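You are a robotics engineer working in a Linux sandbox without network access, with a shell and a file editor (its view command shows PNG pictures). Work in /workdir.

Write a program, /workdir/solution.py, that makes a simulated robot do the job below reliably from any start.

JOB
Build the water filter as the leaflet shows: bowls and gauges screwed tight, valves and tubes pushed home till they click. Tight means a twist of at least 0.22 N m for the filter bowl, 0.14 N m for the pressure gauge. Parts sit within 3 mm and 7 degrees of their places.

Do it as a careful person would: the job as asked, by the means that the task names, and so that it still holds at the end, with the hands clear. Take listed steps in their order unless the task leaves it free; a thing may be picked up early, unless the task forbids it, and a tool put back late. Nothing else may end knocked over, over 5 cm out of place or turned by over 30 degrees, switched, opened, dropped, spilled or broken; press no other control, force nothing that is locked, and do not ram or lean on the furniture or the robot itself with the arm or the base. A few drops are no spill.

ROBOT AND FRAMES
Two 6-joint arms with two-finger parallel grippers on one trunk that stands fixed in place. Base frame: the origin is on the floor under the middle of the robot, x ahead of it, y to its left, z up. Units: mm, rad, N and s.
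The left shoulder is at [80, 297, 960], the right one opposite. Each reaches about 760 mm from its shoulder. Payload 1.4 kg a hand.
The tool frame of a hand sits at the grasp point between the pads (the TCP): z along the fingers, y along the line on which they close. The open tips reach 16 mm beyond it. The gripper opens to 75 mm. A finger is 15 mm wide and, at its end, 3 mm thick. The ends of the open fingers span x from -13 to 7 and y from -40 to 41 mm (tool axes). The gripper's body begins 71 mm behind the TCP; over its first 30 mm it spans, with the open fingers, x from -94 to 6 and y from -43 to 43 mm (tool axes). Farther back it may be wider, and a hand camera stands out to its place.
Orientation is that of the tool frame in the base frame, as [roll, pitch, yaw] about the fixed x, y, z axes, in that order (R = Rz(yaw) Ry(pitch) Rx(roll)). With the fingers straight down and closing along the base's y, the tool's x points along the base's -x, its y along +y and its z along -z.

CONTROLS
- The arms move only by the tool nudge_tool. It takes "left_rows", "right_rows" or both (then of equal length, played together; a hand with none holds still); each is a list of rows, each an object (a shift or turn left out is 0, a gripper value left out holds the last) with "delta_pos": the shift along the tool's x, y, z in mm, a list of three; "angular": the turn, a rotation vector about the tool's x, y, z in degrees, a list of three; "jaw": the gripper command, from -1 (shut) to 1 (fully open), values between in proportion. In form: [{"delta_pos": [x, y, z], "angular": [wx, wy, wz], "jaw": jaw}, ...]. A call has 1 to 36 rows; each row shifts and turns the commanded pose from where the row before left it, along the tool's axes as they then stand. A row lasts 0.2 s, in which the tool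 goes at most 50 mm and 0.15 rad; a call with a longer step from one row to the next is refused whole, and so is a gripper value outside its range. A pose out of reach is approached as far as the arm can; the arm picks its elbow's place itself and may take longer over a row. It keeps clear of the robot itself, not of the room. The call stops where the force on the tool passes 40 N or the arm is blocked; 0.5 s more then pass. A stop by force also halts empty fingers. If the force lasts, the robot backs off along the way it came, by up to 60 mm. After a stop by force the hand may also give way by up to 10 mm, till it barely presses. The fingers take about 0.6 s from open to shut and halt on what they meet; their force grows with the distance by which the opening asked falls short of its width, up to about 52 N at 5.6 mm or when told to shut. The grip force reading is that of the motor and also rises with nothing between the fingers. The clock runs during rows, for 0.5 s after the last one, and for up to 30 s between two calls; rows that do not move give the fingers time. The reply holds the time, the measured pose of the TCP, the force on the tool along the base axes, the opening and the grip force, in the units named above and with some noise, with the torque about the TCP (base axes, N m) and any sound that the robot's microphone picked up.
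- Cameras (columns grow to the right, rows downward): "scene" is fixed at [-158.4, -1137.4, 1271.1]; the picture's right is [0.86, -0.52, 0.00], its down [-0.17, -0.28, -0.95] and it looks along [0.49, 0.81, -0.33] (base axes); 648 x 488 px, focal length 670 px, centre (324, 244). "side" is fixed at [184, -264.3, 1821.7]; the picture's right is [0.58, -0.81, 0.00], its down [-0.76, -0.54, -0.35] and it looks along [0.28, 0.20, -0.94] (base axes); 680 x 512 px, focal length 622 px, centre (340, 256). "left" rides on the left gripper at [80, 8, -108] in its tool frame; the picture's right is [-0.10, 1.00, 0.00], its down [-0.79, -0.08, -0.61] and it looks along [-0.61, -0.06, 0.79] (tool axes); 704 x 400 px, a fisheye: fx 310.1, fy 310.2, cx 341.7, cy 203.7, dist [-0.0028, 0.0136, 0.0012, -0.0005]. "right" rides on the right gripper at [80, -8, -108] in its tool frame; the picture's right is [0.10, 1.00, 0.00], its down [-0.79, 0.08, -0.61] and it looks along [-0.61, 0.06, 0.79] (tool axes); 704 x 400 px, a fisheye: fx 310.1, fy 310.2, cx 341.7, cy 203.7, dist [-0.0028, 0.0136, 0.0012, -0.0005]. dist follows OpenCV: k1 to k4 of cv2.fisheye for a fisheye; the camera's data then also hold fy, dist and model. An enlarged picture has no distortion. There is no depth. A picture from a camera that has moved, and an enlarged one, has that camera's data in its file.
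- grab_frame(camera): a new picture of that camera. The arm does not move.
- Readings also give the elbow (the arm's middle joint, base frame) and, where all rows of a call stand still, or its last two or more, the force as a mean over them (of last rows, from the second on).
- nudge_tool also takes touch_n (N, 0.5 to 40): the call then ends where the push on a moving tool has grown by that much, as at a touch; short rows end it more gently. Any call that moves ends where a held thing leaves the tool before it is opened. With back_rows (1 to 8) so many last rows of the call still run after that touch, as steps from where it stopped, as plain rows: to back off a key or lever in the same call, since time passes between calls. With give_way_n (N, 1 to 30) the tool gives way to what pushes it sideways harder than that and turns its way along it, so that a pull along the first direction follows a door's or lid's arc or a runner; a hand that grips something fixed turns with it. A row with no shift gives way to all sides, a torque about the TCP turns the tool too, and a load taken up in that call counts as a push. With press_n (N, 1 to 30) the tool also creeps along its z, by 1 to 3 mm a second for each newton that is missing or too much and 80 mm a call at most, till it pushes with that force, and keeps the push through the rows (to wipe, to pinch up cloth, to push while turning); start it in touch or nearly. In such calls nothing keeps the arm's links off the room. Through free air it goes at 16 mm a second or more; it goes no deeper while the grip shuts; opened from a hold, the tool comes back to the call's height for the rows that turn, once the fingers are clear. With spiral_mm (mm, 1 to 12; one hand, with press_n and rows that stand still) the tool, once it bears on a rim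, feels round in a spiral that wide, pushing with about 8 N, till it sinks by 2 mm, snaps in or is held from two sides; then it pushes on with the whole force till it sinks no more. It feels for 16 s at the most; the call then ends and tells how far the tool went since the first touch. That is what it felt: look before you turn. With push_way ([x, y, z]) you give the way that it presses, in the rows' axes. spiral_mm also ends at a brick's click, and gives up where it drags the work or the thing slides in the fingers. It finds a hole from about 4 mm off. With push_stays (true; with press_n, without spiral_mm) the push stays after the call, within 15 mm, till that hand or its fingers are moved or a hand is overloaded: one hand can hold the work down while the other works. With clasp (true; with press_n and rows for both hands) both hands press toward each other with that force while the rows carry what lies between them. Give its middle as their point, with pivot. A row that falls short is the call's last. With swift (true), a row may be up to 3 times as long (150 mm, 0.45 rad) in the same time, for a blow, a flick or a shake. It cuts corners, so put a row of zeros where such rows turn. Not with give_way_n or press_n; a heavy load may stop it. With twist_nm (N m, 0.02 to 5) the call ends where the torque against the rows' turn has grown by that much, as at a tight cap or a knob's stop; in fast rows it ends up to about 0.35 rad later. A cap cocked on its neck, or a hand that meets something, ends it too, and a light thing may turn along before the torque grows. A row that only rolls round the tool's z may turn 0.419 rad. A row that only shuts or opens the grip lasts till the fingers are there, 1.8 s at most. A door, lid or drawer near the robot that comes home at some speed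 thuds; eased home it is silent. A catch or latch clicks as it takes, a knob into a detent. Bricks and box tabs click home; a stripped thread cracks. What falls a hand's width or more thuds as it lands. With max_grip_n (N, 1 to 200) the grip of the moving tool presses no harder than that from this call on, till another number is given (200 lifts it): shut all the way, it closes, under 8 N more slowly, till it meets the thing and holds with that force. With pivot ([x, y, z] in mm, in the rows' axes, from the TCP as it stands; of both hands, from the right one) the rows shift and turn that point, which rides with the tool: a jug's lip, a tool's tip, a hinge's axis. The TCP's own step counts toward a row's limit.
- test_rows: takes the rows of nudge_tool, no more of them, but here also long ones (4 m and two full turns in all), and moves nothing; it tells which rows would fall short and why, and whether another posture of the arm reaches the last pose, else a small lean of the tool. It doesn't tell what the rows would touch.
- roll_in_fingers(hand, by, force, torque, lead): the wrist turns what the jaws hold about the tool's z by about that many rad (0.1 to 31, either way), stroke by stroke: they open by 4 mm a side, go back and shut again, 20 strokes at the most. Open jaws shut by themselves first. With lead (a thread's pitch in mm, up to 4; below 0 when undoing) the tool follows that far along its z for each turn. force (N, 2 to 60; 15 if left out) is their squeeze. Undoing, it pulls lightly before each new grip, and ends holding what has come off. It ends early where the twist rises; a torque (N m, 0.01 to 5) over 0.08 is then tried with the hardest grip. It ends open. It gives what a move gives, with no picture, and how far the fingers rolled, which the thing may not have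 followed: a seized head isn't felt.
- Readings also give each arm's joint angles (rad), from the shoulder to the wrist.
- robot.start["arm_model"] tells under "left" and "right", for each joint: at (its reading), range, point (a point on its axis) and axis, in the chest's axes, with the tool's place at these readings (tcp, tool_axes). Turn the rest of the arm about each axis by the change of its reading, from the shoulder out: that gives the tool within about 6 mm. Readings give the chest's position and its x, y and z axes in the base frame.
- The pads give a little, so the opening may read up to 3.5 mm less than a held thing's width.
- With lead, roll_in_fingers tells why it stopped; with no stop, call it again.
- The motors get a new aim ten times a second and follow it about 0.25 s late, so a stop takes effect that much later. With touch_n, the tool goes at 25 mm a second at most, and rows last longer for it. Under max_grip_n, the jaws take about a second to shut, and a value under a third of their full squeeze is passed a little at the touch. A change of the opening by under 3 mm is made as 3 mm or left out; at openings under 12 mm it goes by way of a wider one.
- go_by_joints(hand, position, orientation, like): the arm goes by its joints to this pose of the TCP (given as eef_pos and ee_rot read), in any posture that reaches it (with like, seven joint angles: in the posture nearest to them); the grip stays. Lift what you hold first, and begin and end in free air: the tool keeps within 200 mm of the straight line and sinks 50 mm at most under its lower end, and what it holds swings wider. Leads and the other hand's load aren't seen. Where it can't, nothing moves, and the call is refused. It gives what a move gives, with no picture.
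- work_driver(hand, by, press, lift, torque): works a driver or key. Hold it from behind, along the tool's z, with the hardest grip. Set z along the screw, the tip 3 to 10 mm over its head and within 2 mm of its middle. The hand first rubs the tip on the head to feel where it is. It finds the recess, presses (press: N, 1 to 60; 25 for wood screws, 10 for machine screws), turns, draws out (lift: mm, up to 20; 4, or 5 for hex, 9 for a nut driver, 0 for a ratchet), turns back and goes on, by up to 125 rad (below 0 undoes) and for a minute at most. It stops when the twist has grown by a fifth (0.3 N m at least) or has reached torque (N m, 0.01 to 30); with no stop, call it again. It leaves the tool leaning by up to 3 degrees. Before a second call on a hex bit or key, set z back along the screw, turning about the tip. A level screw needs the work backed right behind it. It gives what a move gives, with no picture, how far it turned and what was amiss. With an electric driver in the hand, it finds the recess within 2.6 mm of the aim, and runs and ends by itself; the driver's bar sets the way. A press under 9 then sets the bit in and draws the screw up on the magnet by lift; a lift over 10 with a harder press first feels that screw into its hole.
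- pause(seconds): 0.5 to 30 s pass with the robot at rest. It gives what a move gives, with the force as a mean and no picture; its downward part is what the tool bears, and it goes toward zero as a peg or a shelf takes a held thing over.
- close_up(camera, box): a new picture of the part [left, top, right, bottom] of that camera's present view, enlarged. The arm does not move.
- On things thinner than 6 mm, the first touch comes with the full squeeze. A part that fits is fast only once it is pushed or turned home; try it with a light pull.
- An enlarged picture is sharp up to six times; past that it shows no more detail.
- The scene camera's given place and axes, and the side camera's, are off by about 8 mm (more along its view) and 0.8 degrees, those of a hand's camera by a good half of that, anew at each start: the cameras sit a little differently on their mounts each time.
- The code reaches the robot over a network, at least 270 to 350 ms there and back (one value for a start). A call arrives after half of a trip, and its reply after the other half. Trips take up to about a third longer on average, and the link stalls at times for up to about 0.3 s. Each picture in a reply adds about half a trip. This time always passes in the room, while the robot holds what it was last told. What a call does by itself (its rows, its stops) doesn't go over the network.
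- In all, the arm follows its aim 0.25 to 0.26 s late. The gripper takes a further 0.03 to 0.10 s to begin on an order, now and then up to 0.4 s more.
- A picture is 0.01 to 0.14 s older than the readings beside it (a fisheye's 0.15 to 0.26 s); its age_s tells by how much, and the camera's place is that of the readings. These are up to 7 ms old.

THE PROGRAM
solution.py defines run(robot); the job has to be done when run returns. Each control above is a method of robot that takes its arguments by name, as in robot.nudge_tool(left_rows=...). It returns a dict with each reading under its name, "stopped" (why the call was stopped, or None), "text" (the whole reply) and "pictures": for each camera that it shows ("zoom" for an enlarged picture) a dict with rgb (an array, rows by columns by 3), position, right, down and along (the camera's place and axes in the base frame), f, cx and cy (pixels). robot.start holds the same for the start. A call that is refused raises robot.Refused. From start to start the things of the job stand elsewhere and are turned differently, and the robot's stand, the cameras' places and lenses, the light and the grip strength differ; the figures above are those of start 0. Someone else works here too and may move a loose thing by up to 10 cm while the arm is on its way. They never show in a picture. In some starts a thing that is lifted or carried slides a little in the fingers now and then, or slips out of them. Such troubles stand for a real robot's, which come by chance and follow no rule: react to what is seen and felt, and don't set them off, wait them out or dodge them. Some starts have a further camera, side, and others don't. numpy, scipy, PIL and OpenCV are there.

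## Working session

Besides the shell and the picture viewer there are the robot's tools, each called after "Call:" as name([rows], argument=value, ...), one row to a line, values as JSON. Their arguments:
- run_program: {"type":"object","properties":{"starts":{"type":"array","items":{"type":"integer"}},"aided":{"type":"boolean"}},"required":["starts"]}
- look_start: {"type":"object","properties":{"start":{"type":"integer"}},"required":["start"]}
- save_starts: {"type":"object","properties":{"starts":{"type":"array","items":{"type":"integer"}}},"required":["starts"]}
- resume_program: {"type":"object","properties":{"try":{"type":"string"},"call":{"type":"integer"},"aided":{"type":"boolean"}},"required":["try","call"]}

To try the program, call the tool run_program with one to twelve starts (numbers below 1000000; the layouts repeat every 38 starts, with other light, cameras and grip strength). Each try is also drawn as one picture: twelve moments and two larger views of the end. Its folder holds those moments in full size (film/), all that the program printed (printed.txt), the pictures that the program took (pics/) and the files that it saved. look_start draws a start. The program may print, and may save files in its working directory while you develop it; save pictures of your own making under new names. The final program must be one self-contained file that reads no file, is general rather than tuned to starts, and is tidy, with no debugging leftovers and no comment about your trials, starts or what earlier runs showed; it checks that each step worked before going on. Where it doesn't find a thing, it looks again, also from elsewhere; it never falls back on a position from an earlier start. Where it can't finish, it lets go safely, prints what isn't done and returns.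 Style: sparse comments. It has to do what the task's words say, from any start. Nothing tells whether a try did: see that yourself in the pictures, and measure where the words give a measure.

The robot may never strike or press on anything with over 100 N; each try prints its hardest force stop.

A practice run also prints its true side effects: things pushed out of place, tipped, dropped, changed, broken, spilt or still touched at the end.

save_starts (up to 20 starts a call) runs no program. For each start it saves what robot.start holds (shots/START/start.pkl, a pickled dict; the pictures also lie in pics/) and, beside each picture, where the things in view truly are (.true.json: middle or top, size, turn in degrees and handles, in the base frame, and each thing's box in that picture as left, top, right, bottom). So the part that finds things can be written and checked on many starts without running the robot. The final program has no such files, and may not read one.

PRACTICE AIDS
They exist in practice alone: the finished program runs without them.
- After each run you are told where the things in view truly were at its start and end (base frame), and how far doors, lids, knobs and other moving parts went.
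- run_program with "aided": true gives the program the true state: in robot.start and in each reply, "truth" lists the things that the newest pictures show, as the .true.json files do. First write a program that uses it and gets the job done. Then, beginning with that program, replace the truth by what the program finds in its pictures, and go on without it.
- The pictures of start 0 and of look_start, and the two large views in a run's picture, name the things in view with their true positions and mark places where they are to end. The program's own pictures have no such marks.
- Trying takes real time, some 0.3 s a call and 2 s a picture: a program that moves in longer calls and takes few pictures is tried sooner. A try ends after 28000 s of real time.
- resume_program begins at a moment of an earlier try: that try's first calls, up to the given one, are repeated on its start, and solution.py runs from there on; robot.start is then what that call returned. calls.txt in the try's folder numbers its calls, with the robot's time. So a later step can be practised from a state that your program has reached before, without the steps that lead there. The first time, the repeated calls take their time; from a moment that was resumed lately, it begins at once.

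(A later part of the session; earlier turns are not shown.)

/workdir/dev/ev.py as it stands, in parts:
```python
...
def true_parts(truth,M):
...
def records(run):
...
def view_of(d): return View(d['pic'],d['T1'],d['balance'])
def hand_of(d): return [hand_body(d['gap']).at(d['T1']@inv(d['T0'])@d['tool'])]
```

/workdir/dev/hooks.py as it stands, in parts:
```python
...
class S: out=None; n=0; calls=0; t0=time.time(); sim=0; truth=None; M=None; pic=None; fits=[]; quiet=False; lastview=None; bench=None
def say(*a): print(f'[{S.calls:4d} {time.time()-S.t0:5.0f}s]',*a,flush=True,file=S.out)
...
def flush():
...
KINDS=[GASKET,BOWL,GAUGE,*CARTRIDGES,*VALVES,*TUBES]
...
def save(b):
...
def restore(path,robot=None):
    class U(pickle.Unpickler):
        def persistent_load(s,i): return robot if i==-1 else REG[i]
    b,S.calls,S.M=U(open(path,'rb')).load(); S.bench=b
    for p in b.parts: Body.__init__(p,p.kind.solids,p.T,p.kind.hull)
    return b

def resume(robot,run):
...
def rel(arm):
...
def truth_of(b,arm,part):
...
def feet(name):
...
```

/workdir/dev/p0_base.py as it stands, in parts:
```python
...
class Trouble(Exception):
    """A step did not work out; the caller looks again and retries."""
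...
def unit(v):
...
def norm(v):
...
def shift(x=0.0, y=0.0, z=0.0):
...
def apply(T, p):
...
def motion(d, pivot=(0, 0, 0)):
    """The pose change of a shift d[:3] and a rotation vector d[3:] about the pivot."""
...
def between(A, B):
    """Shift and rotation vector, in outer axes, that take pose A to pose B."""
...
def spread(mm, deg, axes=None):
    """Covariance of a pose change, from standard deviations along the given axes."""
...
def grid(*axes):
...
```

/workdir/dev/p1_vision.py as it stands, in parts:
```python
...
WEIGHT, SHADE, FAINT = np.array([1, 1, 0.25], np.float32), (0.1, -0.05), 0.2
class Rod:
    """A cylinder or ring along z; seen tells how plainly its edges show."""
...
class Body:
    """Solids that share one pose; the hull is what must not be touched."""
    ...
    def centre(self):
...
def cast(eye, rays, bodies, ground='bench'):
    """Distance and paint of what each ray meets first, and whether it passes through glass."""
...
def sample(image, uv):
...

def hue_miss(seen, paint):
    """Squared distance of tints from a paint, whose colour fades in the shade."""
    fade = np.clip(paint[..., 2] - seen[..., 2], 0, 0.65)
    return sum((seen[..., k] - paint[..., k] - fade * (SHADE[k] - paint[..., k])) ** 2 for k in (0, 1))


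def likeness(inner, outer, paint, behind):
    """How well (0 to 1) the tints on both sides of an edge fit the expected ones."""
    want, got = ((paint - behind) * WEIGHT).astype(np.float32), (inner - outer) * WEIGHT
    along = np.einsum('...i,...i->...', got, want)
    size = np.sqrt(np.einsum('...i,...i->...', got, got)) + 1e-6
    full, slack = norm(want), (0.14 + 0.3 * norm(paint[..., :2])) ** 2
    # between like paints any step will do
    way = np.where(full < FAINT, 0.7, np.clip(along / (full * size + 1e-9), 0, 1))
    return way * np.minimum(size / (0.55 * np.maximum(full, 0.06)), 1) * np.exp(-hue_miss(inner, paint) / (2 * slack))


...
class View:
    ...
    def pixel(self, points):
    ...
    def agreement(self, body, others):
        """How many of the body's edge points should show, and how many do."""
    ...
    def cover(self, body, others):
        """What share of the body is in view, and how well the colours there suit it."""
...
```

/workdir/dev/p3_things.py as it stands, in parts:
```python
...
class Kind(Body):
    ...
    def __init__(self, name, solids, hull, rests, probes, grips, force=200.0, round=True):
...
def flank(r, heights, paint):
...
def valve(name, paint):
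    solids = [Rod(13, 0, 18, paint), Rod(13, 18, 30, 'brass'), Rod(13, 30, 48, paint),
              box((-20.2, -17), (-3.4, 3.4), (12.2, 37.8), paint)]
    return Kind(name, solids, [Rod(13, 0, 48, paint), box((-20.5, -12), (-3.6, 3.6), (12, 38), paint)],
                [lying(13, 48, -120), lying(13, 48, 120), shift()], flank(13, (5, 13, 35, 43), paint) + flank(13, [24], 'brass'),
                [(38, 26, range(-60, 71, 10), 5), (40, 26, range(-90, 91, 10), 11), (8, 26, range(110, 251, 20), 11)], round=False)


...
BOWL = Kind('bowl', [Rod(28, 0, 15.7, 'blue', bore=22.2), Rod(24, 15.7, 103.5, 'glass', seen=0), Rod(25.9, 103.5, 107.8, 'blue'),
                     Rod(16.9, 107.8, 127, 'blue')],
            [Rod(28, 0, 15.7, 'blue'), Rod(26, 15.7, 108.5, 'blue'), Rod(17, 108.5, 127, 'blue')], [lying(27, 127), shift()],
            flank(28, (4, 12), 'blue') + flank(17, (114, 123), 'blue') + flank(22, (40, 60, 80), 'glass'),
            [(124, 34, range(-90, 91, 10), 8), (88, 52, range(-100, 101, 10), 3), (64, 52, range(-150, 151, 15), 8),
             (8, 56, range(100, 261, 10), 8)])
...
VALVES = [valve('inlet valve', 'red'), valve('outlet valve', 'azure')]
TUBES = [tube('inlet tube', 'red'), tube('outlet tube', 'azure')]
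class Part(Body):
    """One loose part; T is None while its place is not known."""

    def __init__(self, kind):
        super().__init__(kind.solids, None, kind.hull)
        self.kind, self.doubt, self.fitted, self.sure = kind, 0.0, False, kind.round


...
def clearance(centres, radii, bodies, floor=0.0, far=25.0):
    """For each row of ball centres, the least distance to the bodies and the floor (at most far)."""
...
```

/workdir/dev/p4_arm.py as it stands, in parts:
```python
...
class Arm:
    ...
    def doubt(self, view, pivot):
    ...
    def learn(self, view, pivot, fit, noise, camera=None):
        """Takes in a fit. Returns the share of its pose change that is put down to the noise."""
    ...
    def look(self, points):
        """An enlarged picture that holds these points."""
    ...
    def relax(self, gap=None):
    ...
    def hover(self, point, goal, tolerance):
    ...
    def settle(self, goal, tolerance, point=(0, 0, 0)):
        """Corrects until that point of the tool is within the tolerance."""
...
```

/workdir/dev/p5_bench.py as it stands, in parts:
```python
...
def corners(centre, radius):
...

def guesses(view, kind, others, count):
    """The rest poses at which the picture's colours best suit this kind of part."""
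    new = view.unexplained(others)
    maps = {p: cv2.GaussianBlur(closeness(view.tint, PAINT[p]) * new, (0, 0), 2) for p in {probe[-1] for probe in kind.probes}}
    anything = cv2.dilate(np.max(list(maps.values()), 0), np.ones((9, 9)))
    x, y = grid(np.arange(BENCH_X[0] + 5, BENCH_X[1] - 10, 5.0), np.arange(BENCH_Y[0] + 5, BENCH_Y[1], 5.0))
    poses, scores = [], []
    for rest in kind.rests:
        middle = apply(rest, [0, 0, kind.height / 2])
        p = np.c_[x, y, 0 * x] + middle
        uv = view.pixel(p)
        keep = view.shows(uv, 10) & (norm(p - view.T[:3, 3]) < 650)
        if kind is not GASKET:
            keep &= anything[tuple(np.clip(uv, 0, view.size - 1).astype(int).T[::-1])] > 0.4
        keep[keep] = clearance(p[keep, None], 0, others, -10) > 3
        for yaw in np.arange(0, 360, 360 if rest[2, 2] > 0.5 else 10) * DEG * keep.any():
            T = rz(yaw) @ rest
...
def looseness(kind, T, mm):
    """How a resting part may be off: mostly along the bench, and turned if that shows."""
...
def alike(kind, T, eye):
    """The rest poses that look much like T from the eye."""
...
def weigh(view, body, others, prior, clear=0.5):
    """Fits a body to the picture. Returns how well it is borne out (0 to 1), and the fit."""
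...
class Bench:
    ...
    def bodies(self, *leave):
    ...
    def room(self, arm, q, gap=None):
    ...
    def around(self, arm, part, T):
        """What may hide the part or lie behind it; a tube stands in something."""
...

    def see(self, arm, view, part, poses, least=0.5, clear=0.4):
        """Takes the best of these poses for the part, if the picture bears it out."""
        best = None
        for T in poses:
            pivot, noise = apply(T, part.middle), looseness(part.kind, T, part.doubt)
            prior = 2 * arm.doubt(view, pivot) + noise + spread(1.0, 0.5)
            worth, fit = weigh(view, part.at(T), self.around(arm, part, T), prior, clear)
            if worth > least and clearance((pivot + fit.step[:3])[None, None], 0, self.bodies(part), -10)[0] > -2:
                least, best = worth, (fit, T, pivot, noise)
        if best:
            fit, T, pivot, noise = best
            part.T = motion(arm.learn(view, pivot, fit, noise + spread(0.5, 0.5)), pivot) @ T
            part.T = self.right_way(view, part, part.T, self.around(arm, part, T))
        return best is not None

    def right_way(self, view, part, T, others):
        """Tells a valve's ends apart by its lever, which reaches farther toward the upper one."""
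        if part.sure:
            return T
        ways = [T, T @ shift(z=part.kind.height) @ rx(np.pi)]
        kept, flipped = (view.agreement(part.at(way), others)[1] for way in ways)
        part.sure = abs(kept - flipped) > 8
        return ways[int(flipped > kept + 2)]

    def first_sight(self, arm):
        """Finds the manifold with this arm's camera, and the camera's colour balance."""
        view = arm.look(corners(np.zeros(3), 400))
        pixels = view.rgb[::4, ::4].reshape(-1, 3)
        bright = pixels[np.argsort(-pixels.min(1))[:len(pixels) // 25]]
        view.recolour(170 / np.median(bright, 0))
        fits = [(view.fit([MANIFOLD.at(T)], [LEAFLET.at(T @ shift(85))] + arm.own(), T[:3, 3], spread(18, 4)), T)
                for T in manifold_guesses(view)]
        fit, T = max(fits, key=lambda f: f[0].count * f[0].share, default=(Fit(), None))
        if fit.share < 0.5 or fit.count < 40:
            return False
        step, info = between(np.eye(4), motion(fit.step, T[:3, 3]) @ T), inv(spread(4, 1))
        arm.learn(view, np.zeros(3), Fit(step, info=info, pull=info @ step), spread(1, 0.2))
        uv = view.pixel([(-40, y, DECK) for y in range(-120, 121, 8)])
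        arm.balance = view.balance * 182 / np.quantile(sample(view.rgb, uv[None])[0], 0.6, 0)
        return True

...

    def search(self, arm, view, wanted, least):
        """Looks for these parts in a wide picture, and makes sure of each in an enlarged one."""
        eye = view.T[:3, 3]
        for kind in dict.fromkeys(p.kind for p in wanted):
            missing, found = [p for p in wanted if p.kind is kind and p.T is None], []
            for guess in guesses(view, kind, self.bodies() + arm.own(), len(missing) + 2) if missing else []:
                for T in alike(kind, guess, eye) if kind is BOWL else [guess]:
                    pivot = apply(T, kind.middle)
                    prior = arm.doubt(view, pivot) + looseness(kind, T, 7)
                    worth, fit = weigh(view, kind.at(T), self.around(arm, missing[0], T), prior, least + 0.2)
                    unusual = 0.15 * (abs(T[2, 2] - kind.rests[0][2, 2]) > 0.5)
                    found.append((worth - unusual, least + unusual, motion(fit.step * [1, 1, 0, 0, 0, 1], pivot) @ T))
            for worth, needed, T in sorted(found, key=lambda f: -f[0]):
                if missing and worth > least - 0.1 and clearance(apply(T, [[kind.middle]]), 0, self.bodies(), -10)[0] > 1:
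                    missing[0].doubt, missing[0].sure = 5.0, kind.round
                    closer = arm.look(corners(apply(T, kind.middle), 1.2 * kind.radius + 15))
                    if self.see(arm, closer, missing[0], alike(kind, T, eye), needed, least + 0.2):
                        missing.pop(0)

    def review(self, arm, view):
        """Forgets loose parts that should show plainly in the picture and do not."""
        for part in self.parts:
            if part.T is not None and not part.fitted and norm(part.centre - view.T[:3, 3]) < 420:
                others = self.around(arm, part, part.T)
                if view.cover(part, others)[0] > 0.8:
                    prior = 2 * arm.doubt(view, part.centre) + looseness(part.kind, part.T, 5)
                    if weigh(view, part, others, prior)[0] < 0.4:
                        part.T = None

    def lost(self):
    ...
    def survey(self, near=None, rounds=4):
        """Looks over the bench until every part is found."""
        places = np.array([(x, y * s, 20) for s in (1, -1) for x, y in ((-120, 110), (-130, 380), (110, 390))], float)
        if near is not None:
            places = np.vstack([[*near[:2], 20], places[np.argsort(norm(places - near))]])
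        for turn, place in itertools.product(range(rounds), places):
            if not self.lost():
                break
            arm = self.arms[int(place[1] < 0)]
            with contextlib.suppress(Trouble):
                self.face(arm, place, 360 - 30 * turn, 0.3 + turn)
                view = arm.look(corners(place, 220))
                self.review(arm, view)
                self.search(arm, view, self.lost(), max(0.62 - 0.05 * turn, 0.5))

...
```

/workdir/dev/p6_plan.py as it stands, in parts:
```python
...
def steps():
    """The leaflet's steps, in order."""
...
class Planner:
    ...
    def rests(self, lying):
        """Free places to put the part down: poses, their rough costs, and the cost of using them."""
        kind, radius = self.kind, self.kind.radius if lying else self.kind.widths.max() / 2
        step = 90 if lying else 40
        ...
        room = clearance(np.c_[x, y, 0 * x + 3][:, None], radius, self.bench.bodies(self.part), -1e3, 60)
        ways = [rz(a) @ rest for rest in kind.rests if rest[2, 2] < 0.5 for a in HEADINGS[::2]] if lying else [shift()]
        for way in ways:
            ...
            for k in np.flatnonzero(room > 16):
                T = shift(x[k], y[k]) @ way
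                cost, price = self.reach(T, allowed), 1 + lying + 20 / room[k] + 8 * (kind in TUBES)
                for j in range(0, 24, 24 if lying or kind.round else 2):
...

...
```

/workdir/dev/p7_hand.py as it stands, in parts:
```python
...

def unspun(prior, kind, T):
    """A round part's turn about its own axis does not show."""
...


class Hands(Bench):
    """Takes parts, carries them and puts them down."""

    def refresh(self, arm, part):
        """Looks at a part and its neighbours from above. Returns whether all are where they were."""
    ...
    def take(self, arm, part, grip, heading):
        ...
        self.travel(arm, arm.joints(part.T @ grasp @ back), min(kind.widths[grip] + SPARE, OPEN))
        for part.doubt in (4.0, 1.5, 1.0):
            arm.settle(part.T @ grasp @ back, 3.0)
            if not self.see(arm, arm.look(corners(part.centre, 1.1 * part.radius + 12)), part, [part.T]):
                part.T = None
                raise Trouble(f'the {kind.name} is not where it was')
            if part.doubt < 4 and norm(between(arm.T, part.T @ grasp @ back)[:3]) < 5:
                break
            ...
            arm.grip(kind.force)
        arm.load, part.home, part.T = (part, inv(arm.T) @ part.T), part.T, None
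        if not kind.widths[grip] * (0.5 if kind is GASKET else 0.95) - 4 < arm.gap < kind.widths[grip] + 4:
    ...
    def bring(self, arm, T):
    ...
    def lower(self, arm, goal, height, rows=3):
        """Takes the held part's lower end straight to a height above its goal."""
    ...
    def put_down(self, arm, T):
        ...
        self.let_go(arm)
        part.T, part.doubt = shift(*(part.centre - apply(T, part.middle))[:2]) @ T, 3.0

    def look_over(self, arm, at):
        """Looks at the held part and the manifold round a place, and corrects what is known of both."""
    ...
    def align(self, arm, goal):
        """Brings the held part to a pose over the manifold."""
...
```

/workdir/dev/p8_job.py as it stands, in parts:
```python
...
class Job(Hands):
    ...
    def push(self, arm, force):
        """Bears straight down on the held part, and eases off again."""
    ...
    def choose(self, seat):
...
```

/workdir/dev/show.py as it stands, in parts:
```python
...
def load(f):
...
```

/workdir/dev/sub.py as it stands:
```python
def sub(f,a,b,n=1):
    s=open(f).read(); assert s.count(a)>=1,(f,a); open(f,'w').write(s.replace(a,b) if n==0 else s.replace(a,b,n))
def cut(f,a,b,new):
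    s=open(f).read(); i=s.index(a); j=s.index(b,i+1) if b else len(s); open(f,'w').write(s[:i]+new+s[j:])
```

View /tmp/m.png

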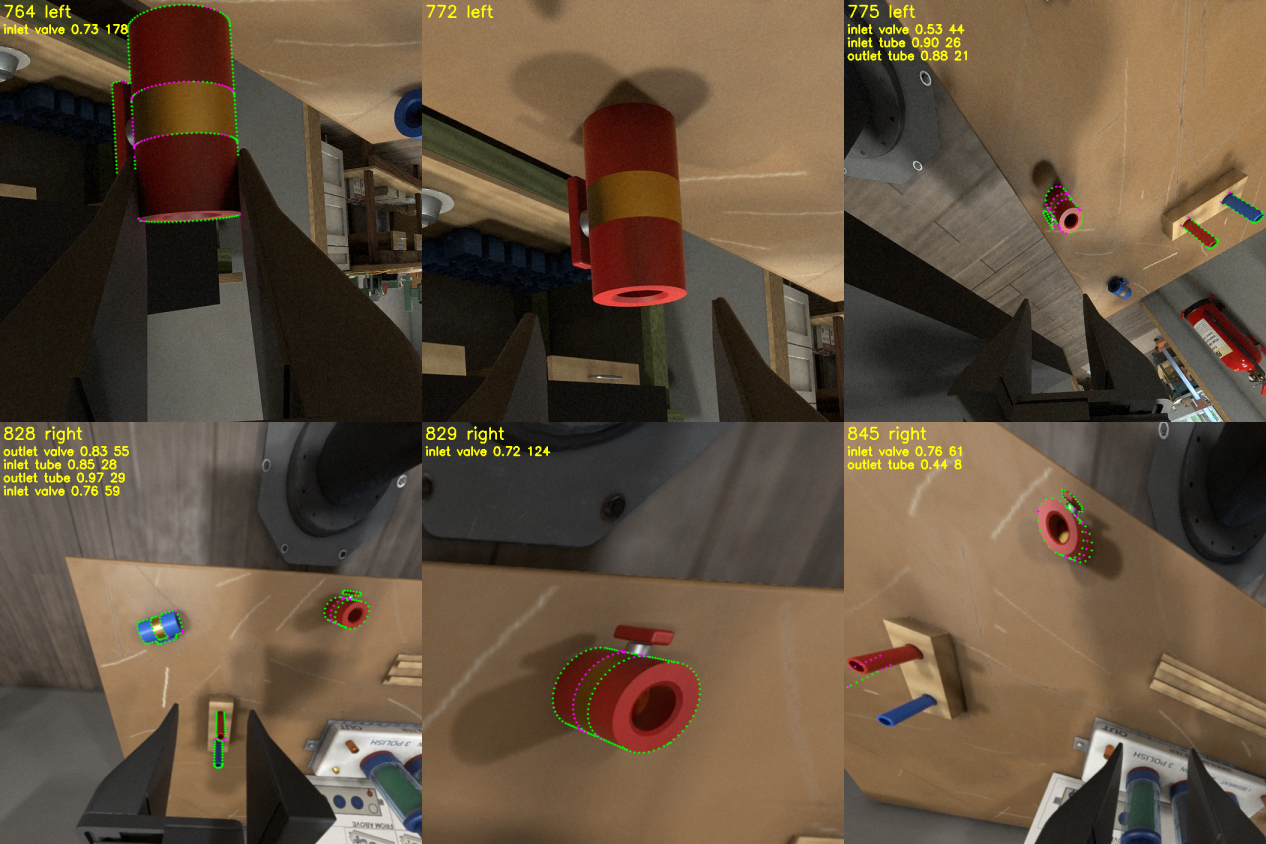

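```bash
cd /workdir/dev; cat > /tmp/t.py <<'E'
import sys; sys.path.insert(0,'/workdir/dev')
from ev import *
ds={d['n']:d for d in records('036')}
k=VALVES[0]; T=shift(-224,-232,48)@rx(np.pi)
for n in (772,775,828,829,845):
    d=ds[n]; v=view_of(d); oth=hand_of(d)+[MANIFOLD]
    res=[]
    for a in range(0,360,30):
        b=k.at(T@rz(a*DEG)); pr=spread(4,1)+looseness(k,b.T,5)
        w,f=weigh(v,b,oth,pr); b2=b.at(motion(f.step,b.centre)@b.T)
        res.append((a,round(w,2),round(f.share,2),f.count,np.round(v.cover(b2,oth),2).tolist(),round(f.strain,1),np.round(v.agreement(b2,oth)).tolist()))
    print(n); [print('  ',r) for r in sorted(res,key=lambda r:-r[-1][1])[:3]]
    b=b2
    eye=v.T[:3,3]; u=np.linspace(-1,1,60); ahead=unit(b.centre-eye); side=unit(np.cross(ahead,v.T[:3,1]))
    pts=b.centre+b.radius*np.c_[*grid(u,u)]@[side,np.cross(ahead,side)]
    own,paint,_=cast(eye,unit(pts-eye),[b]); t=sample(v.tint,v.pixel(pts)[None])[0]
    for nm in ('red','brass'):
        m=(paint==PAINT[nm]).all(1); print('   ',nm,np.quantile(t[m],[.1,.5,.9],0).round(2).tolist())
E
OMP_NUM_THREADS=1 python3 /tmp/t.py
```

```text
772
   (0, np.float64(0.43), np.float64(0.73), 201, [1.0, 0.26], np.float64(0.9), [372.0, 297.0])
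   (30, np.float64(0.37), np.float64(0.56), 178, [1.0, 0.27], np.float64(2.8), [445.0, 260.0])
   (60, np.float64(0.37), np.float64(0.55), 178, [1.0, 0.26], np.float64(1.1), [452.0, 260.0])
    red [[0.87, -0.51, 3.27], [1.09, -0.37, 3.56], [1.3, -0.12, 4.28]]
    brass [[0.37, -1.29, 3.54], [0.41, -1.13, 3.96], [0.45, -0.84, 4.11]]
775
   (30, np.float64(0.3), np.float64(0.45), 38, [1.0, 0.21], np.float64(1.7), [160.0, 88.0])
   (0, np.float64(0.36), np.float64(0.57), 46, [1.0, 0.23], np.float64(1.0), [154.0, 84.0])
   (330, np.float64(0.32), np.float64(0.51), 42, [1.0, 0.22], np.float64(2.5), [153.0, 80.0])
    red [[0.34, -0.71, 2.9], [0.71, -0.25, 3.64], [1.2, -0.04, 4.87]]
    brass [[0.44, -1.11, 3.09], [0.71, -0.64, 3.42], [1.22, -0.36, 3.79]]
828
   (0, np.float64(0.67), np.float64(0.76), 59, [1.0, 0.59], np.float64(0.5), [133.0, 104.0])
   (30, np.float64(0.59), np.float64(0.63), 49, [1.0, 0.57], np.float64(1.7), [131.0, 92.0])
   (150, np.float64(0.61), np.float64(0.69), 46, [1.0, 0.58], np.float64(3.5), [115.0, 85.0])
    red [[0.6, -0.47, 3.28], [1.0, -0.25, 3.88], [1.18, -0.05, 4.39]]
    brass [[0.43, -1.05, 3.69], [0.47, -0.87, 3.77], [0.63, -0.53, 3.94]]
829
   (0, np.float64(0.61), np.float64(0.71), 150, [1.0, 0.53], np.float64(1.2), [363.0, 259.0])
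   (30, np.float64(0.58), np.float64(0.68), 142, [1.0, 0.53], np.float64(3.4), [363.0, 247.0])
   (330, np.float64(0.56), np.float64(0.65), 141, [1.0, 0.51], np.float64(4.3), [363.0, 236.0])
    red [[0.78, -0.46, 3.26], [1.04, -0.28, 3.75], [1.2, -0.06, 4.31]]
    brass [[0.4, -1.13, 3.6], [0.43, -1.0, 3.68], [0.55, -0.7, 3.83]]
845
   (0, np.float64(0.61), np.float64(0.79), 63, [1.0, 0.48], np.float64(0.7), [154.0, 118.0])
   (30, np.float64(0.5), np.float64(0.57), 45, [1.0, 0.47], np.float64(3.3), [152.0, 97.0])
   (90, np.float64(0.53), np.float64(0.6), 44, [1.0, 0.46], np.float64(0.7), [138.0, 91.0])
    red [[0.37, -0.51, 3.22], [0.68, -0.11, 4.51], [1.09, -0.01, 4.85]]
    brass [[0.39, -0.8, 3.58], [0.46, -0.64, 3.74], [0.64, -0.47, 4.0]]
```

```bash
cd /workdir/dev; cat e2.py sv.py; for d in ../runs/*/rec; do echo -n "$(basename $(dirname $d)):$(ls $d | wc -l) "; done; du -sh ../runs; df -h /workdir | tail -1
```

```text
from ev import *
import collections, multiprocessing
def work(a):
    run,d=a; res=collections.defaultdict(list)
    v=view_of(d); ps=true_parts(d['all'],d['M']); own=hand_of(d); furn=[MANIFOLD,LEAFLET.at(shift(85))]
    order=[GASKET,BOWL,*VALVES,*TUBES,*CARTRIDGES[::-1],GAUGE]
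    for kind in order:
        mine=[p for p in ps if p.kind is kind]
        before=[p for p in ps if order.index(p.kind)<order.index(kind)]
        G=guesses(v,kind,furn+before+own,len(mine)+2); R=[]
        for T0 in G:
            c=[]
            for T in (alike(kind,T0,v.T[:3,3]) if kind in (BOWL,) else [T0]):
                foot=[STUMP.at(shift(*T[:2,3]))] if kind in TUBES and T[2,2]>0.7 else []
                w,F=weigh(v,kind.at(T),furn+before+own+foot,looseness(kind,T,7)+spread(2,0.5)); c.append((w,motion(F.step,kind.at(T).centre)@T))
            R.append(max(c,key=lambda c:c[0]))
        taken=[]
        for w,Tf in sorted(R,key=lambda r:-r[0]):
            c=apply(Tf,kind.middle)
            if any(norm(c-t)<kind.radius*1.1 for t in taken): continue
            taken.append(c)
            ok=any(norm(p.centre-c)<15 and abs(p.T[:3,2]@Tf[:3,2])>0.9 and (kind is not BOWL or p.T[:3,2]@Tf[:3,2]>0) for p in mine)
            res[kind.name,ok].append((round(float(w),2),run[-2:],d['n'],c.round().tolist()))
        for p in mine:
            if norm(p.centre-v.T[:3,3])<520 and v.cover(p,furn+own+[q for q in ps if q is not p])[0]>0.85:
                hit=any(norm(apply(T,kind.middle)-p.centre)<20 for T in G)
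                res[kind.name,'guess'].append(True if hit else (run[-2:],d['n']))
    return dict(res)
cv2.setNumThreads(1)
jobs=[(run,d) for run in sys.argv[1:] for d in records(run) if d['n']>=48 and d['pic']['f']<=520]
res=collections.defaultdict(list)
for r in multiprocessing.Pool(2).map(work,jobs):
    for k,x in r.items(): res[k]+=x
for k in KINDS:
    t=sorted(res[k.name,True]); f=sorted(res[k.name,False])[::-1]; g=res[k.name,'guess']
    print(k.name,'guessed',g.count(True),'/',len(g),[x for x in g if x is not True][:6]); print('   true',len(t),np.quantile([x[0] for x in t] or [0],[0,.1,.25,.5]),[x[:3] for x in t[:3]]); print('   false',len(f),f[:3])
from dv import *
rec=pickle.load(open(glob.glob(f'/workdir/runs/{sys.argv[1]}*/servo.pkl')[0],'rb'))
last=None
np.set_printoptions(precision=3)
print(rec[3]['q'],rec[3]['J'],rec[60]['q'],rec[60]['J'])
np.set_printoptions(precision=2)
for r in rec[:int(sys.argv[2])]:
    c=r['path'][-1]; r['j']=np.delete(r['J'],2)
    if last is not None: print(r['tag'][0],len(r['path']),'dc',((c-last['path'][-1])/DEG).round(2),'dq',((r['q']-last['q'])/DEG).round(2),'dJ',((r['j']-last['j'])/DEG).round(2))
    last=r
006_start38:66 006_start40:66 006_start42:66 009_start38:55 010_start38:0 010_start40:0 011_start38:47 011_start39:9 011_start40:46 011_start41:43 012_start38:37 012_start39:37 012_start40:36 013_start38:3 014_start38:6 015_start38:8 016_start38:0 017_start38:18 018_start38:29 019_start38:26 020_start38:1 021_start38:10 022_start38:9 023_start38:11 024_start38:13 025_start38:6 026_start39:45 026_start40:44 026_start41:40 027_start41:20 028_start41:18 029_start39:40 029_start40:122 029_start41:45 030_start40:2 031_start40:13 032_start40:0 032_start41:0 033_start40:0 033_start41:0 034_start41:0 035_start40:43 036_start40:38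 037_start41:9 1.8G	../runs
/dev/vda        252G  3.3G   78G   4% /
```

```bash
cd /workdir/dev; cat > e3.py <<'E'
from ev import *
import collections, multiprocessing
def work(a):
    run,d=a; res=collections.defaultdict(list); rng=np.random.default_rng(d['n'])
    v=view_of(d); ps=true_parts(d['truth'] or [],d['M']); own=hand_of(d); furn=[MANIFOLD,LEAFLET.at(shift(85))]
    for p in ps:
        if norm(p.centre-v.T[:3,3])>420 or p.centre[2]>66 or abs(p.centre[0])<57 and abs(p.centre[1])<180 or norm(p.centre-d['tool'][:3,3])<30: continue
        oth=furn+own+[q for q in ps if q is not p]
        for tag,T in (('true',p.T),('bare',shift(*apply(rz(rng.uniform(0,7)),X*(2*p.radius+5)))@p.T)):
            b=p.at(T); o=oth+([STUMP.at(shift(*T[:2,3]))] if p.kind in TUBES else [])
            if tag=='bare' and (clearance(b.centre[None,None],0,oth,-10,200)[0]<p.radius or abs(b.centre[1])>500 or b.centre[0]<-220): continue
            if v.cover(b,o)[0]>0.8:
                w,F=weigh(v,b,o,looseness(p.kind,T,5)+spread(3,0.7)); c=v.cover(b.at(motion(F.step,b.centre)@T),o)[1]
                res[p.kind.name,tag].append((round(float(w),2),round(float(F.share),2),round(float(c),2),run[:3]+run[-3:],d['n']))
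    return dict(res)
cv2.setNumThreads(1)
jobs=[(run,d) for run in sys.argv[1:] for d in records(run) if d['n']>=48 and d['M'] is not None]
res=collections.defaultdict(list)
for r in multiprocessing.Pool(2).map(work,jobs):
    for k,x in r.items(): res[k]+=x
for k in KINDS:
    t=sorted(res[k.name,'true']); f=sorted(res[k.name,'bare'])[::-1]
    print(k.name[:10],len(t),np.quantile([x[0] for x in t] or [0],[.1,.25,.5]).round(2),t[:2],'| bare',len(f),f[:1])
E
R="012_start38 012_start39 012_start40 026_start39 026_start40 026_start41 029_start39 029_start40 029_start41"
export OMP_NUM_THREADS=1; time python3 e3.py $R; time python3 e2.py 012_start38 012_start39 012_start40 029_start41 | cut -c1-200 > /tmp/e2_before.txt; cat /tmp/e2_before.txt
```

```text
gasket 132 [0.76 0.79 0.85] [(0.39, 0.72, 0.21, '029t39', 89), (0.53, 0.8, 0.36, '029t39', 86)] | bare 0 []
bowl 79 [0.79 0.82 0.85] [(0.0, 0.0, 0.03, '029t40', 486), (0.19, 0.12, 0.64, '029t40', 614)] | bare 0 []
gauge 53 [0.68 0.77 0.83] [(0.58, 0.4, 0.87, '029t41', 67), (0.61, 0.49, 0.77, '029t39', 66)] | bare 0 []
sediment c 23 [0.82 0.91 0.93] [(0.78, 0.79, 0.79, '029t40', 60), (0.81, 0.82, 0.82, '026t40', 62)] | bare 6 [(0.0, 0.0, 0.13, '029t40', 60)]
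carbon car 32 [0.81 0.84 0.86] [(0.76, 0.96, 0.61, '029t40', 56), (0.78, 0.93, 0.66, '026t40', 58)] | bare 9 [(0.0, 0.0, 0.0, '029t41', 59)]
polishing  29 [0.78 0.8  0.83] [(0.65, 0.55, 0.78, '026t41', 62), (0.65, 0.55, 0.78, '029t41', 62)] | bare 5 [(0.0, 0.0, 0.01, '029t40', 293)]
inlet valv 26 [0.67 0.72 0.8 ] [(0.62, 0.57, 0.67, '012t38', 58), (0.67, 0.67, 0.67, '026t39', 61)] | bare 0 []
outlet val 41 [0.61 0.68 0.79] [(0.58, 0.7, 0.49, '026t39', 53), (0.58, 0.75, 0.46, '012t39', 54)] | bare 0 []
inlet tube 49 [0.76 0.77 0.81] [(0.66, 0.97, 0.46, '029t40', 333), (0.74, 0.88, 0.62, '012t39', 71)] | bare 6 [(0.0, 0.0, 0.09, '029t40', 135)]
outlet tub 42 [0.78 0.79 0.83] [(0.77, 0.87, 0.69, '029t40', 599), (0.77, 0.93, 0.65, '029t41', 77)] | bare 15 [(0.08, 0.21, 0.65, '029t40', 323)]
gasket guessed 28 / 29 [('41', 50)]
   true 30 [0.65 0.76 0.78 0.91] [(0.65, '41', 50), (0.73, '39', 78), (0.74, '41', 79)]
   false 40 [(0.71, '39', 77, [-144.0, 10.0, 3.0]), (0.26, '38', 58, [16.0, 301.0, 15.0]), (0.23, '39', 66, [-191.0, 405.0, 16.0])]
bowl guessed 27 / 31 [('39', 70), ('40', 66), ('41', 77), ('41', 79)]
   true 42 [0.37 0.72 0.78 0.83] [(0.37, '41', 72), (0.51, '39', 50), (0.63, '40', 66)]
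   false 28 [(0.34, '41', 77, [-75.0, -533.0, 27.0]), (0.18, '41', 78, [-98.0, -543.0, 27.0]), (0.16, '41', 73, [-66.0, -194.0, 62.0])]
gauge guessed 15 / 15 []
   true 20 [0.63 0.72 0.8  0.85] [(0.63, '39', 66), (0.67, '39', 59), (0.73, '38', 58)]
   false 35 [(0.53, '39', 78, [212.0, -209.0, 16.0]), (0.52, '39', 77, [208.0, -210.0, 16.0]), (0.45, '41', 77, [210.0, -207.0, 17.0])]
sediment cartridge guessed 8 / 8 []
   true 8 [0.81 0.81 0.82 0.95] [(0.81, '38', 49), (0.81, '41', 50), (0.83, '40', 61)]
   false 47 [(0.95, '40', 57, [33.0, 556.0, 18.0]), (0.9, '40', 57, [95.0, 556.0, 18.0]), (0.85, '40', 68, [154.0, -220.0, 18.0])]
carbon cartridge guessed 4 / 5 [('41', 62)]
   true 5 [0.85 0.85 0.85 0.87] [(0.85, '38', 58), (0.85, '40', 65), (0.87, '39', 50)]
   false 50 [(0.59, '41', 73, [187.0, -551.0, 19.0]), (0.55, '39', 59, [-138.0, 318.0, 44.0]), (0.54, '39', 70, [140.0, -549.0, 18.0])]
polishing cartridge guessed 6 / 7 [('39', 50)]
   true 7 [0.66 0.76 0.82 0.82] [(0.66, '41', 62), (0.82, '38', 58), (0.82, '40', 57)]
   false 48 [(0.55, '38', 58, [-201.0, 344.0, 44.0]), (0.54, '39', 50, [-198.0, 175.0, 43.0]), (0.43, '38', 63, [-37.0, 422.0, 44.0])]
inlet valve guessed 7 / 7 []
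   true 9 [0.55 0.64 0.66 0.7 ] [(0.55, '38', 67), (0.66, '38', 49), (0.66, '41', 62)]
   false 20 [(0.47, '39', 66, [-198.0, 417.0, 9.0]), (0.35, '41', 79, [-60.0, -369.0, 24.0]), (0.34, '41', 78, [-60.0, -369.0, 24.0])]
outlet valve guessed 12 / 13 [('41', 77)]
   true 11 [0.57 0.63 0.67 0.71] [(0.57, '41', 79), (0.63, '39', 78), (0.67, '39', 50)]
   false 22 [(0.64, '38', 68, [-77.0, -466.0, 9.0]), (0.34, '41', 78, [1.0, -369.0, 24.0]), (0.33, '41', 77, [1.0, -370.0, 24.0])]
inlet tube guessed 15 / 15 []
   true 15 [0.6  0.72 0.76 0.8 ] [(0.6, '41', 71), (0.7, '39', 70), (0.74, '40', 66)]
   false 19 [(0.72, '38', 67, [-46.0, -410.0, 7.0]), (0.69, '39', 70, [-39.0, -409.0, 7.0]), (0.67, '38', 68, [-53.0, -397.0, 7.0])]
outlet tube guessed 16 / 16 []
   true 16 [0.77 0.78 0.79 0.82] [(0.77, '38', 74), (0.77, '41', 77), (0.78, '38', 68)]
   false 22 [(0.8, '39', 77, [17.0, -371.0, 7.0]), (0.79, '39', 78, [20.0, -371.0, 7.0]), (0.77, '39', 70, [24.0, -407.0, 7.0])]
real	0m24.308s
user	0m39.485s
sys	0m3.210s

real	0m43.851s
user	1m18.708s
sys	0m0.230s
```

```bash
cd /workdir/dev; python3 - <<'E'
from sub import *
cut('p1_vision.py',"def hue_miss","def likeness",'''def hue_miss(seen, paint):
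    """Squared distance of tints from a paint, whose colour may fade in the shade."""
    a, b = (seen[..., k] - paint[..., k] for k in (0, 1))
    u, v = (SHADE[k] - paint[..., k] for k in (0, 1))
    fade = np.clip((a * u + b * v) / (u * u + v * v), 0, np.clip(paint[..., 2] - seen[..., 2], 0, 0.65))
    return (a - fade * u) ** 2 + (b - fade * v) ** 2


''')
sub('p3_things.py',"Rod(13, 18, 30, 'brass')","Rod(13, 18, 30, 'nut')")
sub('p3_things.py',"flank(13, [24], 'brass')","flank(13, [24], 'nut')")
E
R="012_start38 012_start39 012_start40 026_start39 026_start40 026_start41 029_start39 029_start40 029_start41"
export OMP_NUM_THREADS=1; time python3 e3.py $R; time python3 e2.py 012_start38 012_start39 012_start40 029_start41 | cut -c1-150; sed -i 's/T=shift(-224,-232,48)@rx(np.pi)/T=shift(-224,-232,48)@rx(np.pi)/' /tmp/t.py; python3 /tmp/t.py 2>&1 | grep -A1 "^[0-9]"
```

```text
gasket 132 [0.84 0.87 0.91] [(0.75, 0.96, 0.59, '029t39', 89), (0.79, 0.99, 0.63, '026t39', 89)] | bare 0 []
bowl 79 [0.8  0.85 0.88] [(-0.1, 0.08, 0.2, '029t40', 486), (0.2, 0.13, 0.77, '029t40', 614)] | bare 0 []
gauge 53 [0.68 0.76 0.84] [(0.6, 0.46, 0.79, '029t39', 66), (0.62, 0.44, 0.88, '029t41', 67)] | bare 0 []
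sediment c 23 [0.82 0.92 0.93] [(0.78, 0.79, 0.79, '029t40', 60), (0.81, 0.82, 0.82, '026t40', 62)] | bare 6 [(0.0, 0.01, 0.0, '012t39', 59)]
carbon car 32 [0.82 0.85 0.86] [(0.76, 0.96, 0.61, '029t40', 56), (0.78, 0.93, 0.66, '026t40', 58)] | bare 9 [(0.0, 0.0, 0.0, '029t41', 59)]
polishing  29 [0.8  0.82 0.84] [(0.66, 0.55, 0.81, '026t41', 62), (0.67, 0.56, 0.81, '029t41', 62)] | bare 5 [(0.0, 0.0, 0.01, '029t40', 293)]
inlet valv 26 [0.83 0.83 0.85] [(0.69, 0.68, 0.71, '012t38', 58), (0.83, 0.85, 0.8, '026t41', 62)] | bare 0 []
outlet val 41 [0.69 0.74 0.81] [(0.68, 0.65, 0.72, '029t40', 333), (0.68, 0.68, 0.68, '012t39', 53)] | bare 0 []
inlet tube 49 [0.82 0.83 0.85] [(0.8, 0.82, 0.78, '029t41', 72), (0.81, 0.81, 0.81, '012t40', 68)] | bare 6 [(0.0, 0.0, 0.09, '029t40', 135)]
outlet tub 42 [0.79 0.81 0.84] [(0.39, 0.47, 0.69, '029t40', 599), (0.73, 0.9, 0.74, '026t40', 66)] | bare 15 [(0.08, 0.21, 0.65, '029t40', 323)]
gasket guessed 28 / 29 [('41', 50)]
   true 31 [0.77 0.82 0.86 0.91] [(0.77, '41', 50), (0.8, '38', 49), (0.82, '38', 49)]
   false 48 [(0.36, '38', 58, [25.0, 297.0, 2.0]), (0.21, '41', 62, [-176.0, 225.0, 3.0]), (0.21, '38', 63, [20.0, 301.0, 2.0])]
bowl guessed 27 / 31 [('39', 70), ('40', 66), ('41', 77), ('41', 79)]
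   true 42 [0.42 0.73 0.79 0.85] [(0.42, '41', 72), (0.66, '39', 50), (0.71, '40', 66)]
   false 27 [(0.34, '41', 77, [-75.0, -533.0, 27.0]), (0.14, '41', 78, [-101.0, -541.0, 27.0]), (0.13, '41', 73, [-189.0, -298.0, 27.0])]
gauge guessed 15 / 15 []
   true 20 [0.62 0.69 0.82 0.85] [(0.62, '39', 66), (0.66, '39', 59), (0.69, '38', 58)]
   false 37 [(0.52, '39', 78, [212.0, -209.0, 16.0]), (0.52, '39', 77, [208.0, -210.0, 16.0]), (0.45, '41', 77, [210.0, -207.0, 17.0])]
sediment cartridge guessed 8 / 8 []
   true 8 [0.81 0.81 0.82 0.95] [(0.81, '38', 49), (0.81, '41', 50), (0.83, '40', 61)]
   false 48 [(0.98, '39', 70, [124.0, -550.0, 18.0]), (0.95, '40', 57, [33.0, 556.0, 18.0]), (0.89, '41', 83, [-267.0, 10.0, 18.0])]
carbon cartridge guessed 4 / 5 [('41', 62)]
   true 5 [0.85 0.85 0.86 0.87] [(0.85, '40', 65), (0.86, '38', 58), (0.87, '39', 50)]
   false 48 [(0.55, '39', 59, [-138.0, 318.0, 44.0]), (0.54, '39', 70, [140.0, -549.0, 18.0]), (0.49, '41', 72, [36.0, -552.0, 18.0])]
polishing cartridge guessed 7 / 7 []
   true 8 [0.65 0.66 0.78 0.83] [(0.65, '39', 50), (0.67, '41', 62), (0.82, '41', 50)]
   false 45 [(0.53, '39', 50, [-198.0, 175.0, 43.0]), (0.48, '38', 58, [-201.0, 345.0, 44.0]), (0.43, '38', 63, [-37.0, 422.0, 44.0])]
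inlet valve guessed 7 / 7 []
   true 10 [0.05 0.62 0.74 0.8 ] [(0.05, '39', 50), (0.68, '38', 67), (0.73, '38', 58)]
   false 20 [(0.61, '39', 66, [-200.0, 419.0, 7.0]), (0.36, '39', 78, [-57.0, -365.0, 24.0]), (0.33, '41', 78, [-60.0, -369.0, 24.0])]
outlet valve guessed 12 / 13 [('41', 72)]
   true 10 [0.69 0.7  0.7  0.8 ] [(0.69, '39', 78), (0.7, '38', 74), (0.7, '41', 73)]
   false 21 [(0.64, '40', 71, [-197.0, -454.0, 8.0]), (0.64, '38', 68, [-76.0, -465.0, 9.0]), (0.32, '41', 77, [1.0, -370.0, 24.0])]
inlet tube guessed 15 / 15 []
   true 15 [0.59 0.79 0.82 0.82] [(0.59, '41', 71), (0.79, '38', 67), (0.79, '38', 68)]
   false 20 [(0.81, '39', 70, [-39.0, -410.0, 6.0]), (0.75, '38', 67, [-45.0, -410.0, 6.0]), (0.67, '40', 68, [-44.0, -411.0, 6.0])]
outlet tube guessed 16 / 16 []
   true 16 [0.77 0.78 0.8  0.81] [(0.77, '38', 74), (0.78, '40', 65), (0.78, '41', 77)]
   false 22 [(0.83, '39', 77, [18.0, -371.0, 7.0]), (0.82, '39', 78, [24.0, -371.0, 5.0]), (0.77, '39', 70, [29.0, -412.0, 6.0])]
772
   (0, np.float64(0.84), np.float64(0.93), 255, [1.0, 0.77], np.float64(0.9), [371.0, 337.0])
real	0m24.207s
user	0m40.635s
sys	0m3.072s

real	0m33.554s
user	0m58.376s
sys	0m1.632s
```

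```bash
cd /workdir/dev; mkdir -p ../bak/dev_b; cp *.py ../bak/dev_b/; python3 - <<'E'
from sub import *
f='p5_bench.py'
sub(f,"def guesses(view, kind, others, count):","def guesses(view, kind, rests, others, count):")
sub(f,"np.arange(BENCH_X[0] + 5, BENCH_X[1] - 10, 5.0), np.arange(BENCH_Y[0] + 5, BENCH_Y[1], 5.0)","np.arange(BENCH_X[0] + 10, BENCH_X[1] - 10, 5.0), np.arange(BENCH_Y[0] + 15, BENCH_Y[1] - 10, 5.0)")
sub(f,"    for rest in kind.rests:\n        middle","    for rest in rests:\n        middle")
cut(f,"    def see(self","    def first_sight",'''    def see(self, arm, view, part, poses, least=0.5, clear=0.4):
        """Takes the best of these poses for the part, if the picture bears it out."""
        fits = []
        for T in poses:
            pivot, noise = apply(T, part.middle), looseness(part.kind, T, part.doubt)
            prior = 2 * arm.doubt(view, pivot) + noise + spread(1.0, 0.5)
            worth, fit = weigh(view, part.at(T), self.around(arm, part, T), prior, clear)
            if worth > least and self.vacant(pivot + fit.step[:3], part):
                fits.append((worth * fit.count ** 0.3, fit, T, pivot, noise))
        if fits:
            _, fit, T, pivot, noise = max(fits, key=lambda f: f[0])
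            part.T = motion(arm.learn(view, pivot, fit, noise + spread(0.5, 0.5)), pivot) @ T
            part.T = self.right_way(view, part, part.T, self.around(arm, part, T))
        return bool(fits)

    def vacant(self, p, *leave):
        inside = BENCH_X[0] + 5 < p[0] < BENCH_X[1] and abs(p[1]) < BENCH_Y[1] - 10
        return inside and clearance(p[None, None], 0, self.bodies(*leave), -10)[0] > -2

    def right_way(self, view, part, T, others):
        """Tells a valve's ends apart by its lever, which reaches farther toward the upper one."""
        if part.sure:
            return T
        ways = [T, T @ shift(z=part.kind.height) @ rx(np.pi)]
        scores = [view.agreement(part.at(way), others)[1] + 4 * (way[2, 1] < -0.3 or way[2, 2] > 0.7) for way in ways]
        part.sure = abs(scores[0] - scores[1]) > 12
        return ways[np.argmax(scores)]

''')
cut(f,"    def search(self","    def review",'''    def search(self, arm, view, least, thorough):
        """Looks for the lost parts in a wide picture, and makes sure of each in an enlarged one."""
        eye = view.T[:3, 3]
        for kind in dict.fromkeys(p.kind for p in self.lost()):
            missing, found = [p for p in self.lost() if p.kind is kind], []
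            usual = [r for r in kind.rests if any(abs(r[2, 2] - p.home[2, 2]) < 0.5 for p in missing)]
            for guess in guesses(view, kind, kind.rests if thorough else usual, self.bodies() + arm.own(), len(missing) + 2):
                for T in alike(kind, guess, eye) if kind is BOWL else [guess]:
                    pivot = apply(T, kind.middle)
                    prior = arm.doubt(view, pivot) + looseness(kind, T, 7)
                    worth, fit = weigh(view, kind.at(T), self.around(arm, missing[0], T), prior, least + 0.2)
                    odd = 0.12 * all(abs(T[2, 2] - r[2, 2]) > 0.5 for r in usual)
                    found.append((worth - odd, least + odd, motion(fit.step * [1, 1, 0, 0, 0, 1], pivot) @ T))
            for worth, needed, T in sorted(found, key=lambda f: -f[0]):
                if missing and worth > least - 0.1 and self.vacant(apply(T, kind.middle)):
                    missing[0].doubt, missing[0].sure = 5.0, kind.round
                    closer = arm.look(corners(apply(T, kind.middle), 1.2 * kind.radius + 15))
                    if self.see(arm, closer, missing[0], alike(kind, T, eye), needed, least + 0.2):
                        missing.pop(0)

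''')
sub(f,"prior)[0] < 0.4:","prior)[0] < 0.3:")
sub(f,"self.search(arm, view, self.lost(), max(0.62 - 0.05 * turn, 0.5))","self.search(arm, view, max(0.62 - 0.05 * turn, 0.5), turn > 0)")
sub('p3_things.py',"self.kind, self.doubt, self.fitted, self.sure = kind, 0.0, False, kind.round","self.kind, self.home, self.doubt, self.fitted, self.sure = kind, kind.rests[0], 0.0, False, kind.round")
sub('p3_things.py','T is None while its place is not known."""','T is None while its place is not known, and home is how it last rested."""')
f='p7_hand.py'
cut(f,"def unspun","class Hands",'''def spun(prior, kind, T):
    """A round part's turn about its own axis does not show; a valve's may be a little off."""
    axis = np.outer(np.r_[0, 0, 0, T[:3, 2]], np.r_[0, 0, 0, T[:3, 2]])
    return (np.eye(6) - axis) @ prior @ (np.eye(6) - axis) + (not kind.round) * (3 * DEG) ** 2 * axis


''')
sub(f,"unspun","spun",0); sub('p8_job.py',"unspun","spun",0)
sub(f,"""        for part.doubt in (4.0, 1.5, 1.0):
            arm.settle(part.T @ grasp @ back, 3.0)
            if not self.see(arm, arm.look(corners(part.centre, 1.1 * part.radius + 12)), part, [part.T]):
                part.T = None
                raise Trouble(f'the {kind.name} is not where it was')
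""","""        part.home = part.T
        for part.doubt in (4.0, 1.5, 1.0):
            arm.settle(part.T @ grasp @ back, 3.0)
            view = arm.look(corners(part.centre, 1.1 * part.radius + 12))
            if not self.see(arm, view, part, [part.T] if part.sure else alike(kind, part.T, view.T[:3, 3])):
                part.T = None
            if part.T is None or norm(between(part.home, part.T)[3:]) > 20 * DEG:
                raise Trouble(f'the {kind.name} is not as it was')
""")
sub(f,"arm.load, part.home, part.T = (part, inv(arm.T) @ part.T), part.T, None","arm.load, part.home, part.T = (part, inv(arm.T) @ part.T), part.T, None")
sub(f,"part.T, part.doubt = shift(*(part.centre - apply(T, part.middle))[:2]) @ T, 3.0","part.T = part.home = shift(*(part.centre - apply(T, part.middle))[:2]) @ T")
sub('p6_plan.py',"1 + lying + 20 / room[k] + 8 * (kind in TUBES)","1 + lying + 20 / room[k] + 40 / edge[k] + 8 * (kind in TUBES)")
sub('p6_plan.py',"        ways = [rz(a) @ rest for rest in kind.rests","        edge = np.minimum(x - BENCH_X[0], BENCH_Y[1] - abs(y))\n        ways = [rz(a) @ rest for rest in kind.rests")
sub('e2.py',"guesses(v,kind,","guesses(v,kind,kind.rests,")
sub('hooks.py',"    for p in b.parts: Body.__init__(p,p.kind.solids,p.T,p.kind.hull)","    for p in b.parts:\n        Body.__init__(p,p.kind.solids,p.T,p.kind.hull)\n        if not hasattr(p,'home'): p.home=p.kind.rests[0]")
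E
python3 -c "
from dv import *
print([r[2,:3].round(2) for r in VALVES[0].rests])"
cat > ../solution.py <<'E'
import sys
sys.path.insert(0,'/workdir/dev')
from hooks import *
def fetch(b,seat):
    for _ in range(7):
        part,move=b.choose(seat); arm=move.arm; was=part.centre
        try:
            if not b.refresh(arm,part): continue
            b.take(arm,part,move.grip,move.take)
        except Trouble as t:
            say('T',t)
            if arm.load: raise
            b.survey(was); continue
        if move.last: break
        b.put_down(arm,move.goal); arm.look(corners(part.centre,60)); say('put',truth_of(b,arm,part),part.centre); save(b)
    b.bring(arm,shift(z=seat.lift)@move.goal); save(b)
    return arm,part,move
def run(robot):
    b=resume(robot,'/workdir/runs/029_start40/state0740.pkl'); S.quiet=True
    for p in b.parts:
        if p.kind in VALVES: p.T=p.T@shift(z=48)@rx(np.pi)
    try:
        seat=steps()[4][0]
        arm,part,move=fetch(b,seat)
        b.align(arm,shift(z=seat.entry+7)@move.goal)
        arm.hover(arm.load[1][:3,3],seat.T[:3,3]+(seat.entry+2.5)*Z,0.8)
        for z in (8,4,0):
            b.lower(arm,seat.T,z,1)
            b.look_over(arm,seat.T[:3,3]); say(feet('valve'))
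        arm.relax(); save(b)
        for f in (8,14,20,26,32):
            b.push(arm,f); say('push',f,rel(arm),S.last['text'][:60] if f>8 else S.last['text'])
            b.look_over(arm,seat.T[:3,3]); say(feet('valve'))
        save(b)
    except Trouble as t: say('TROUBLE',t)
    finally: flush()
E
```

```text
[array([ 0.5 , -0.87,  0.  ]), array([0.5 , 0.87, 0.  ]), array([0., 0., 1.])]
```

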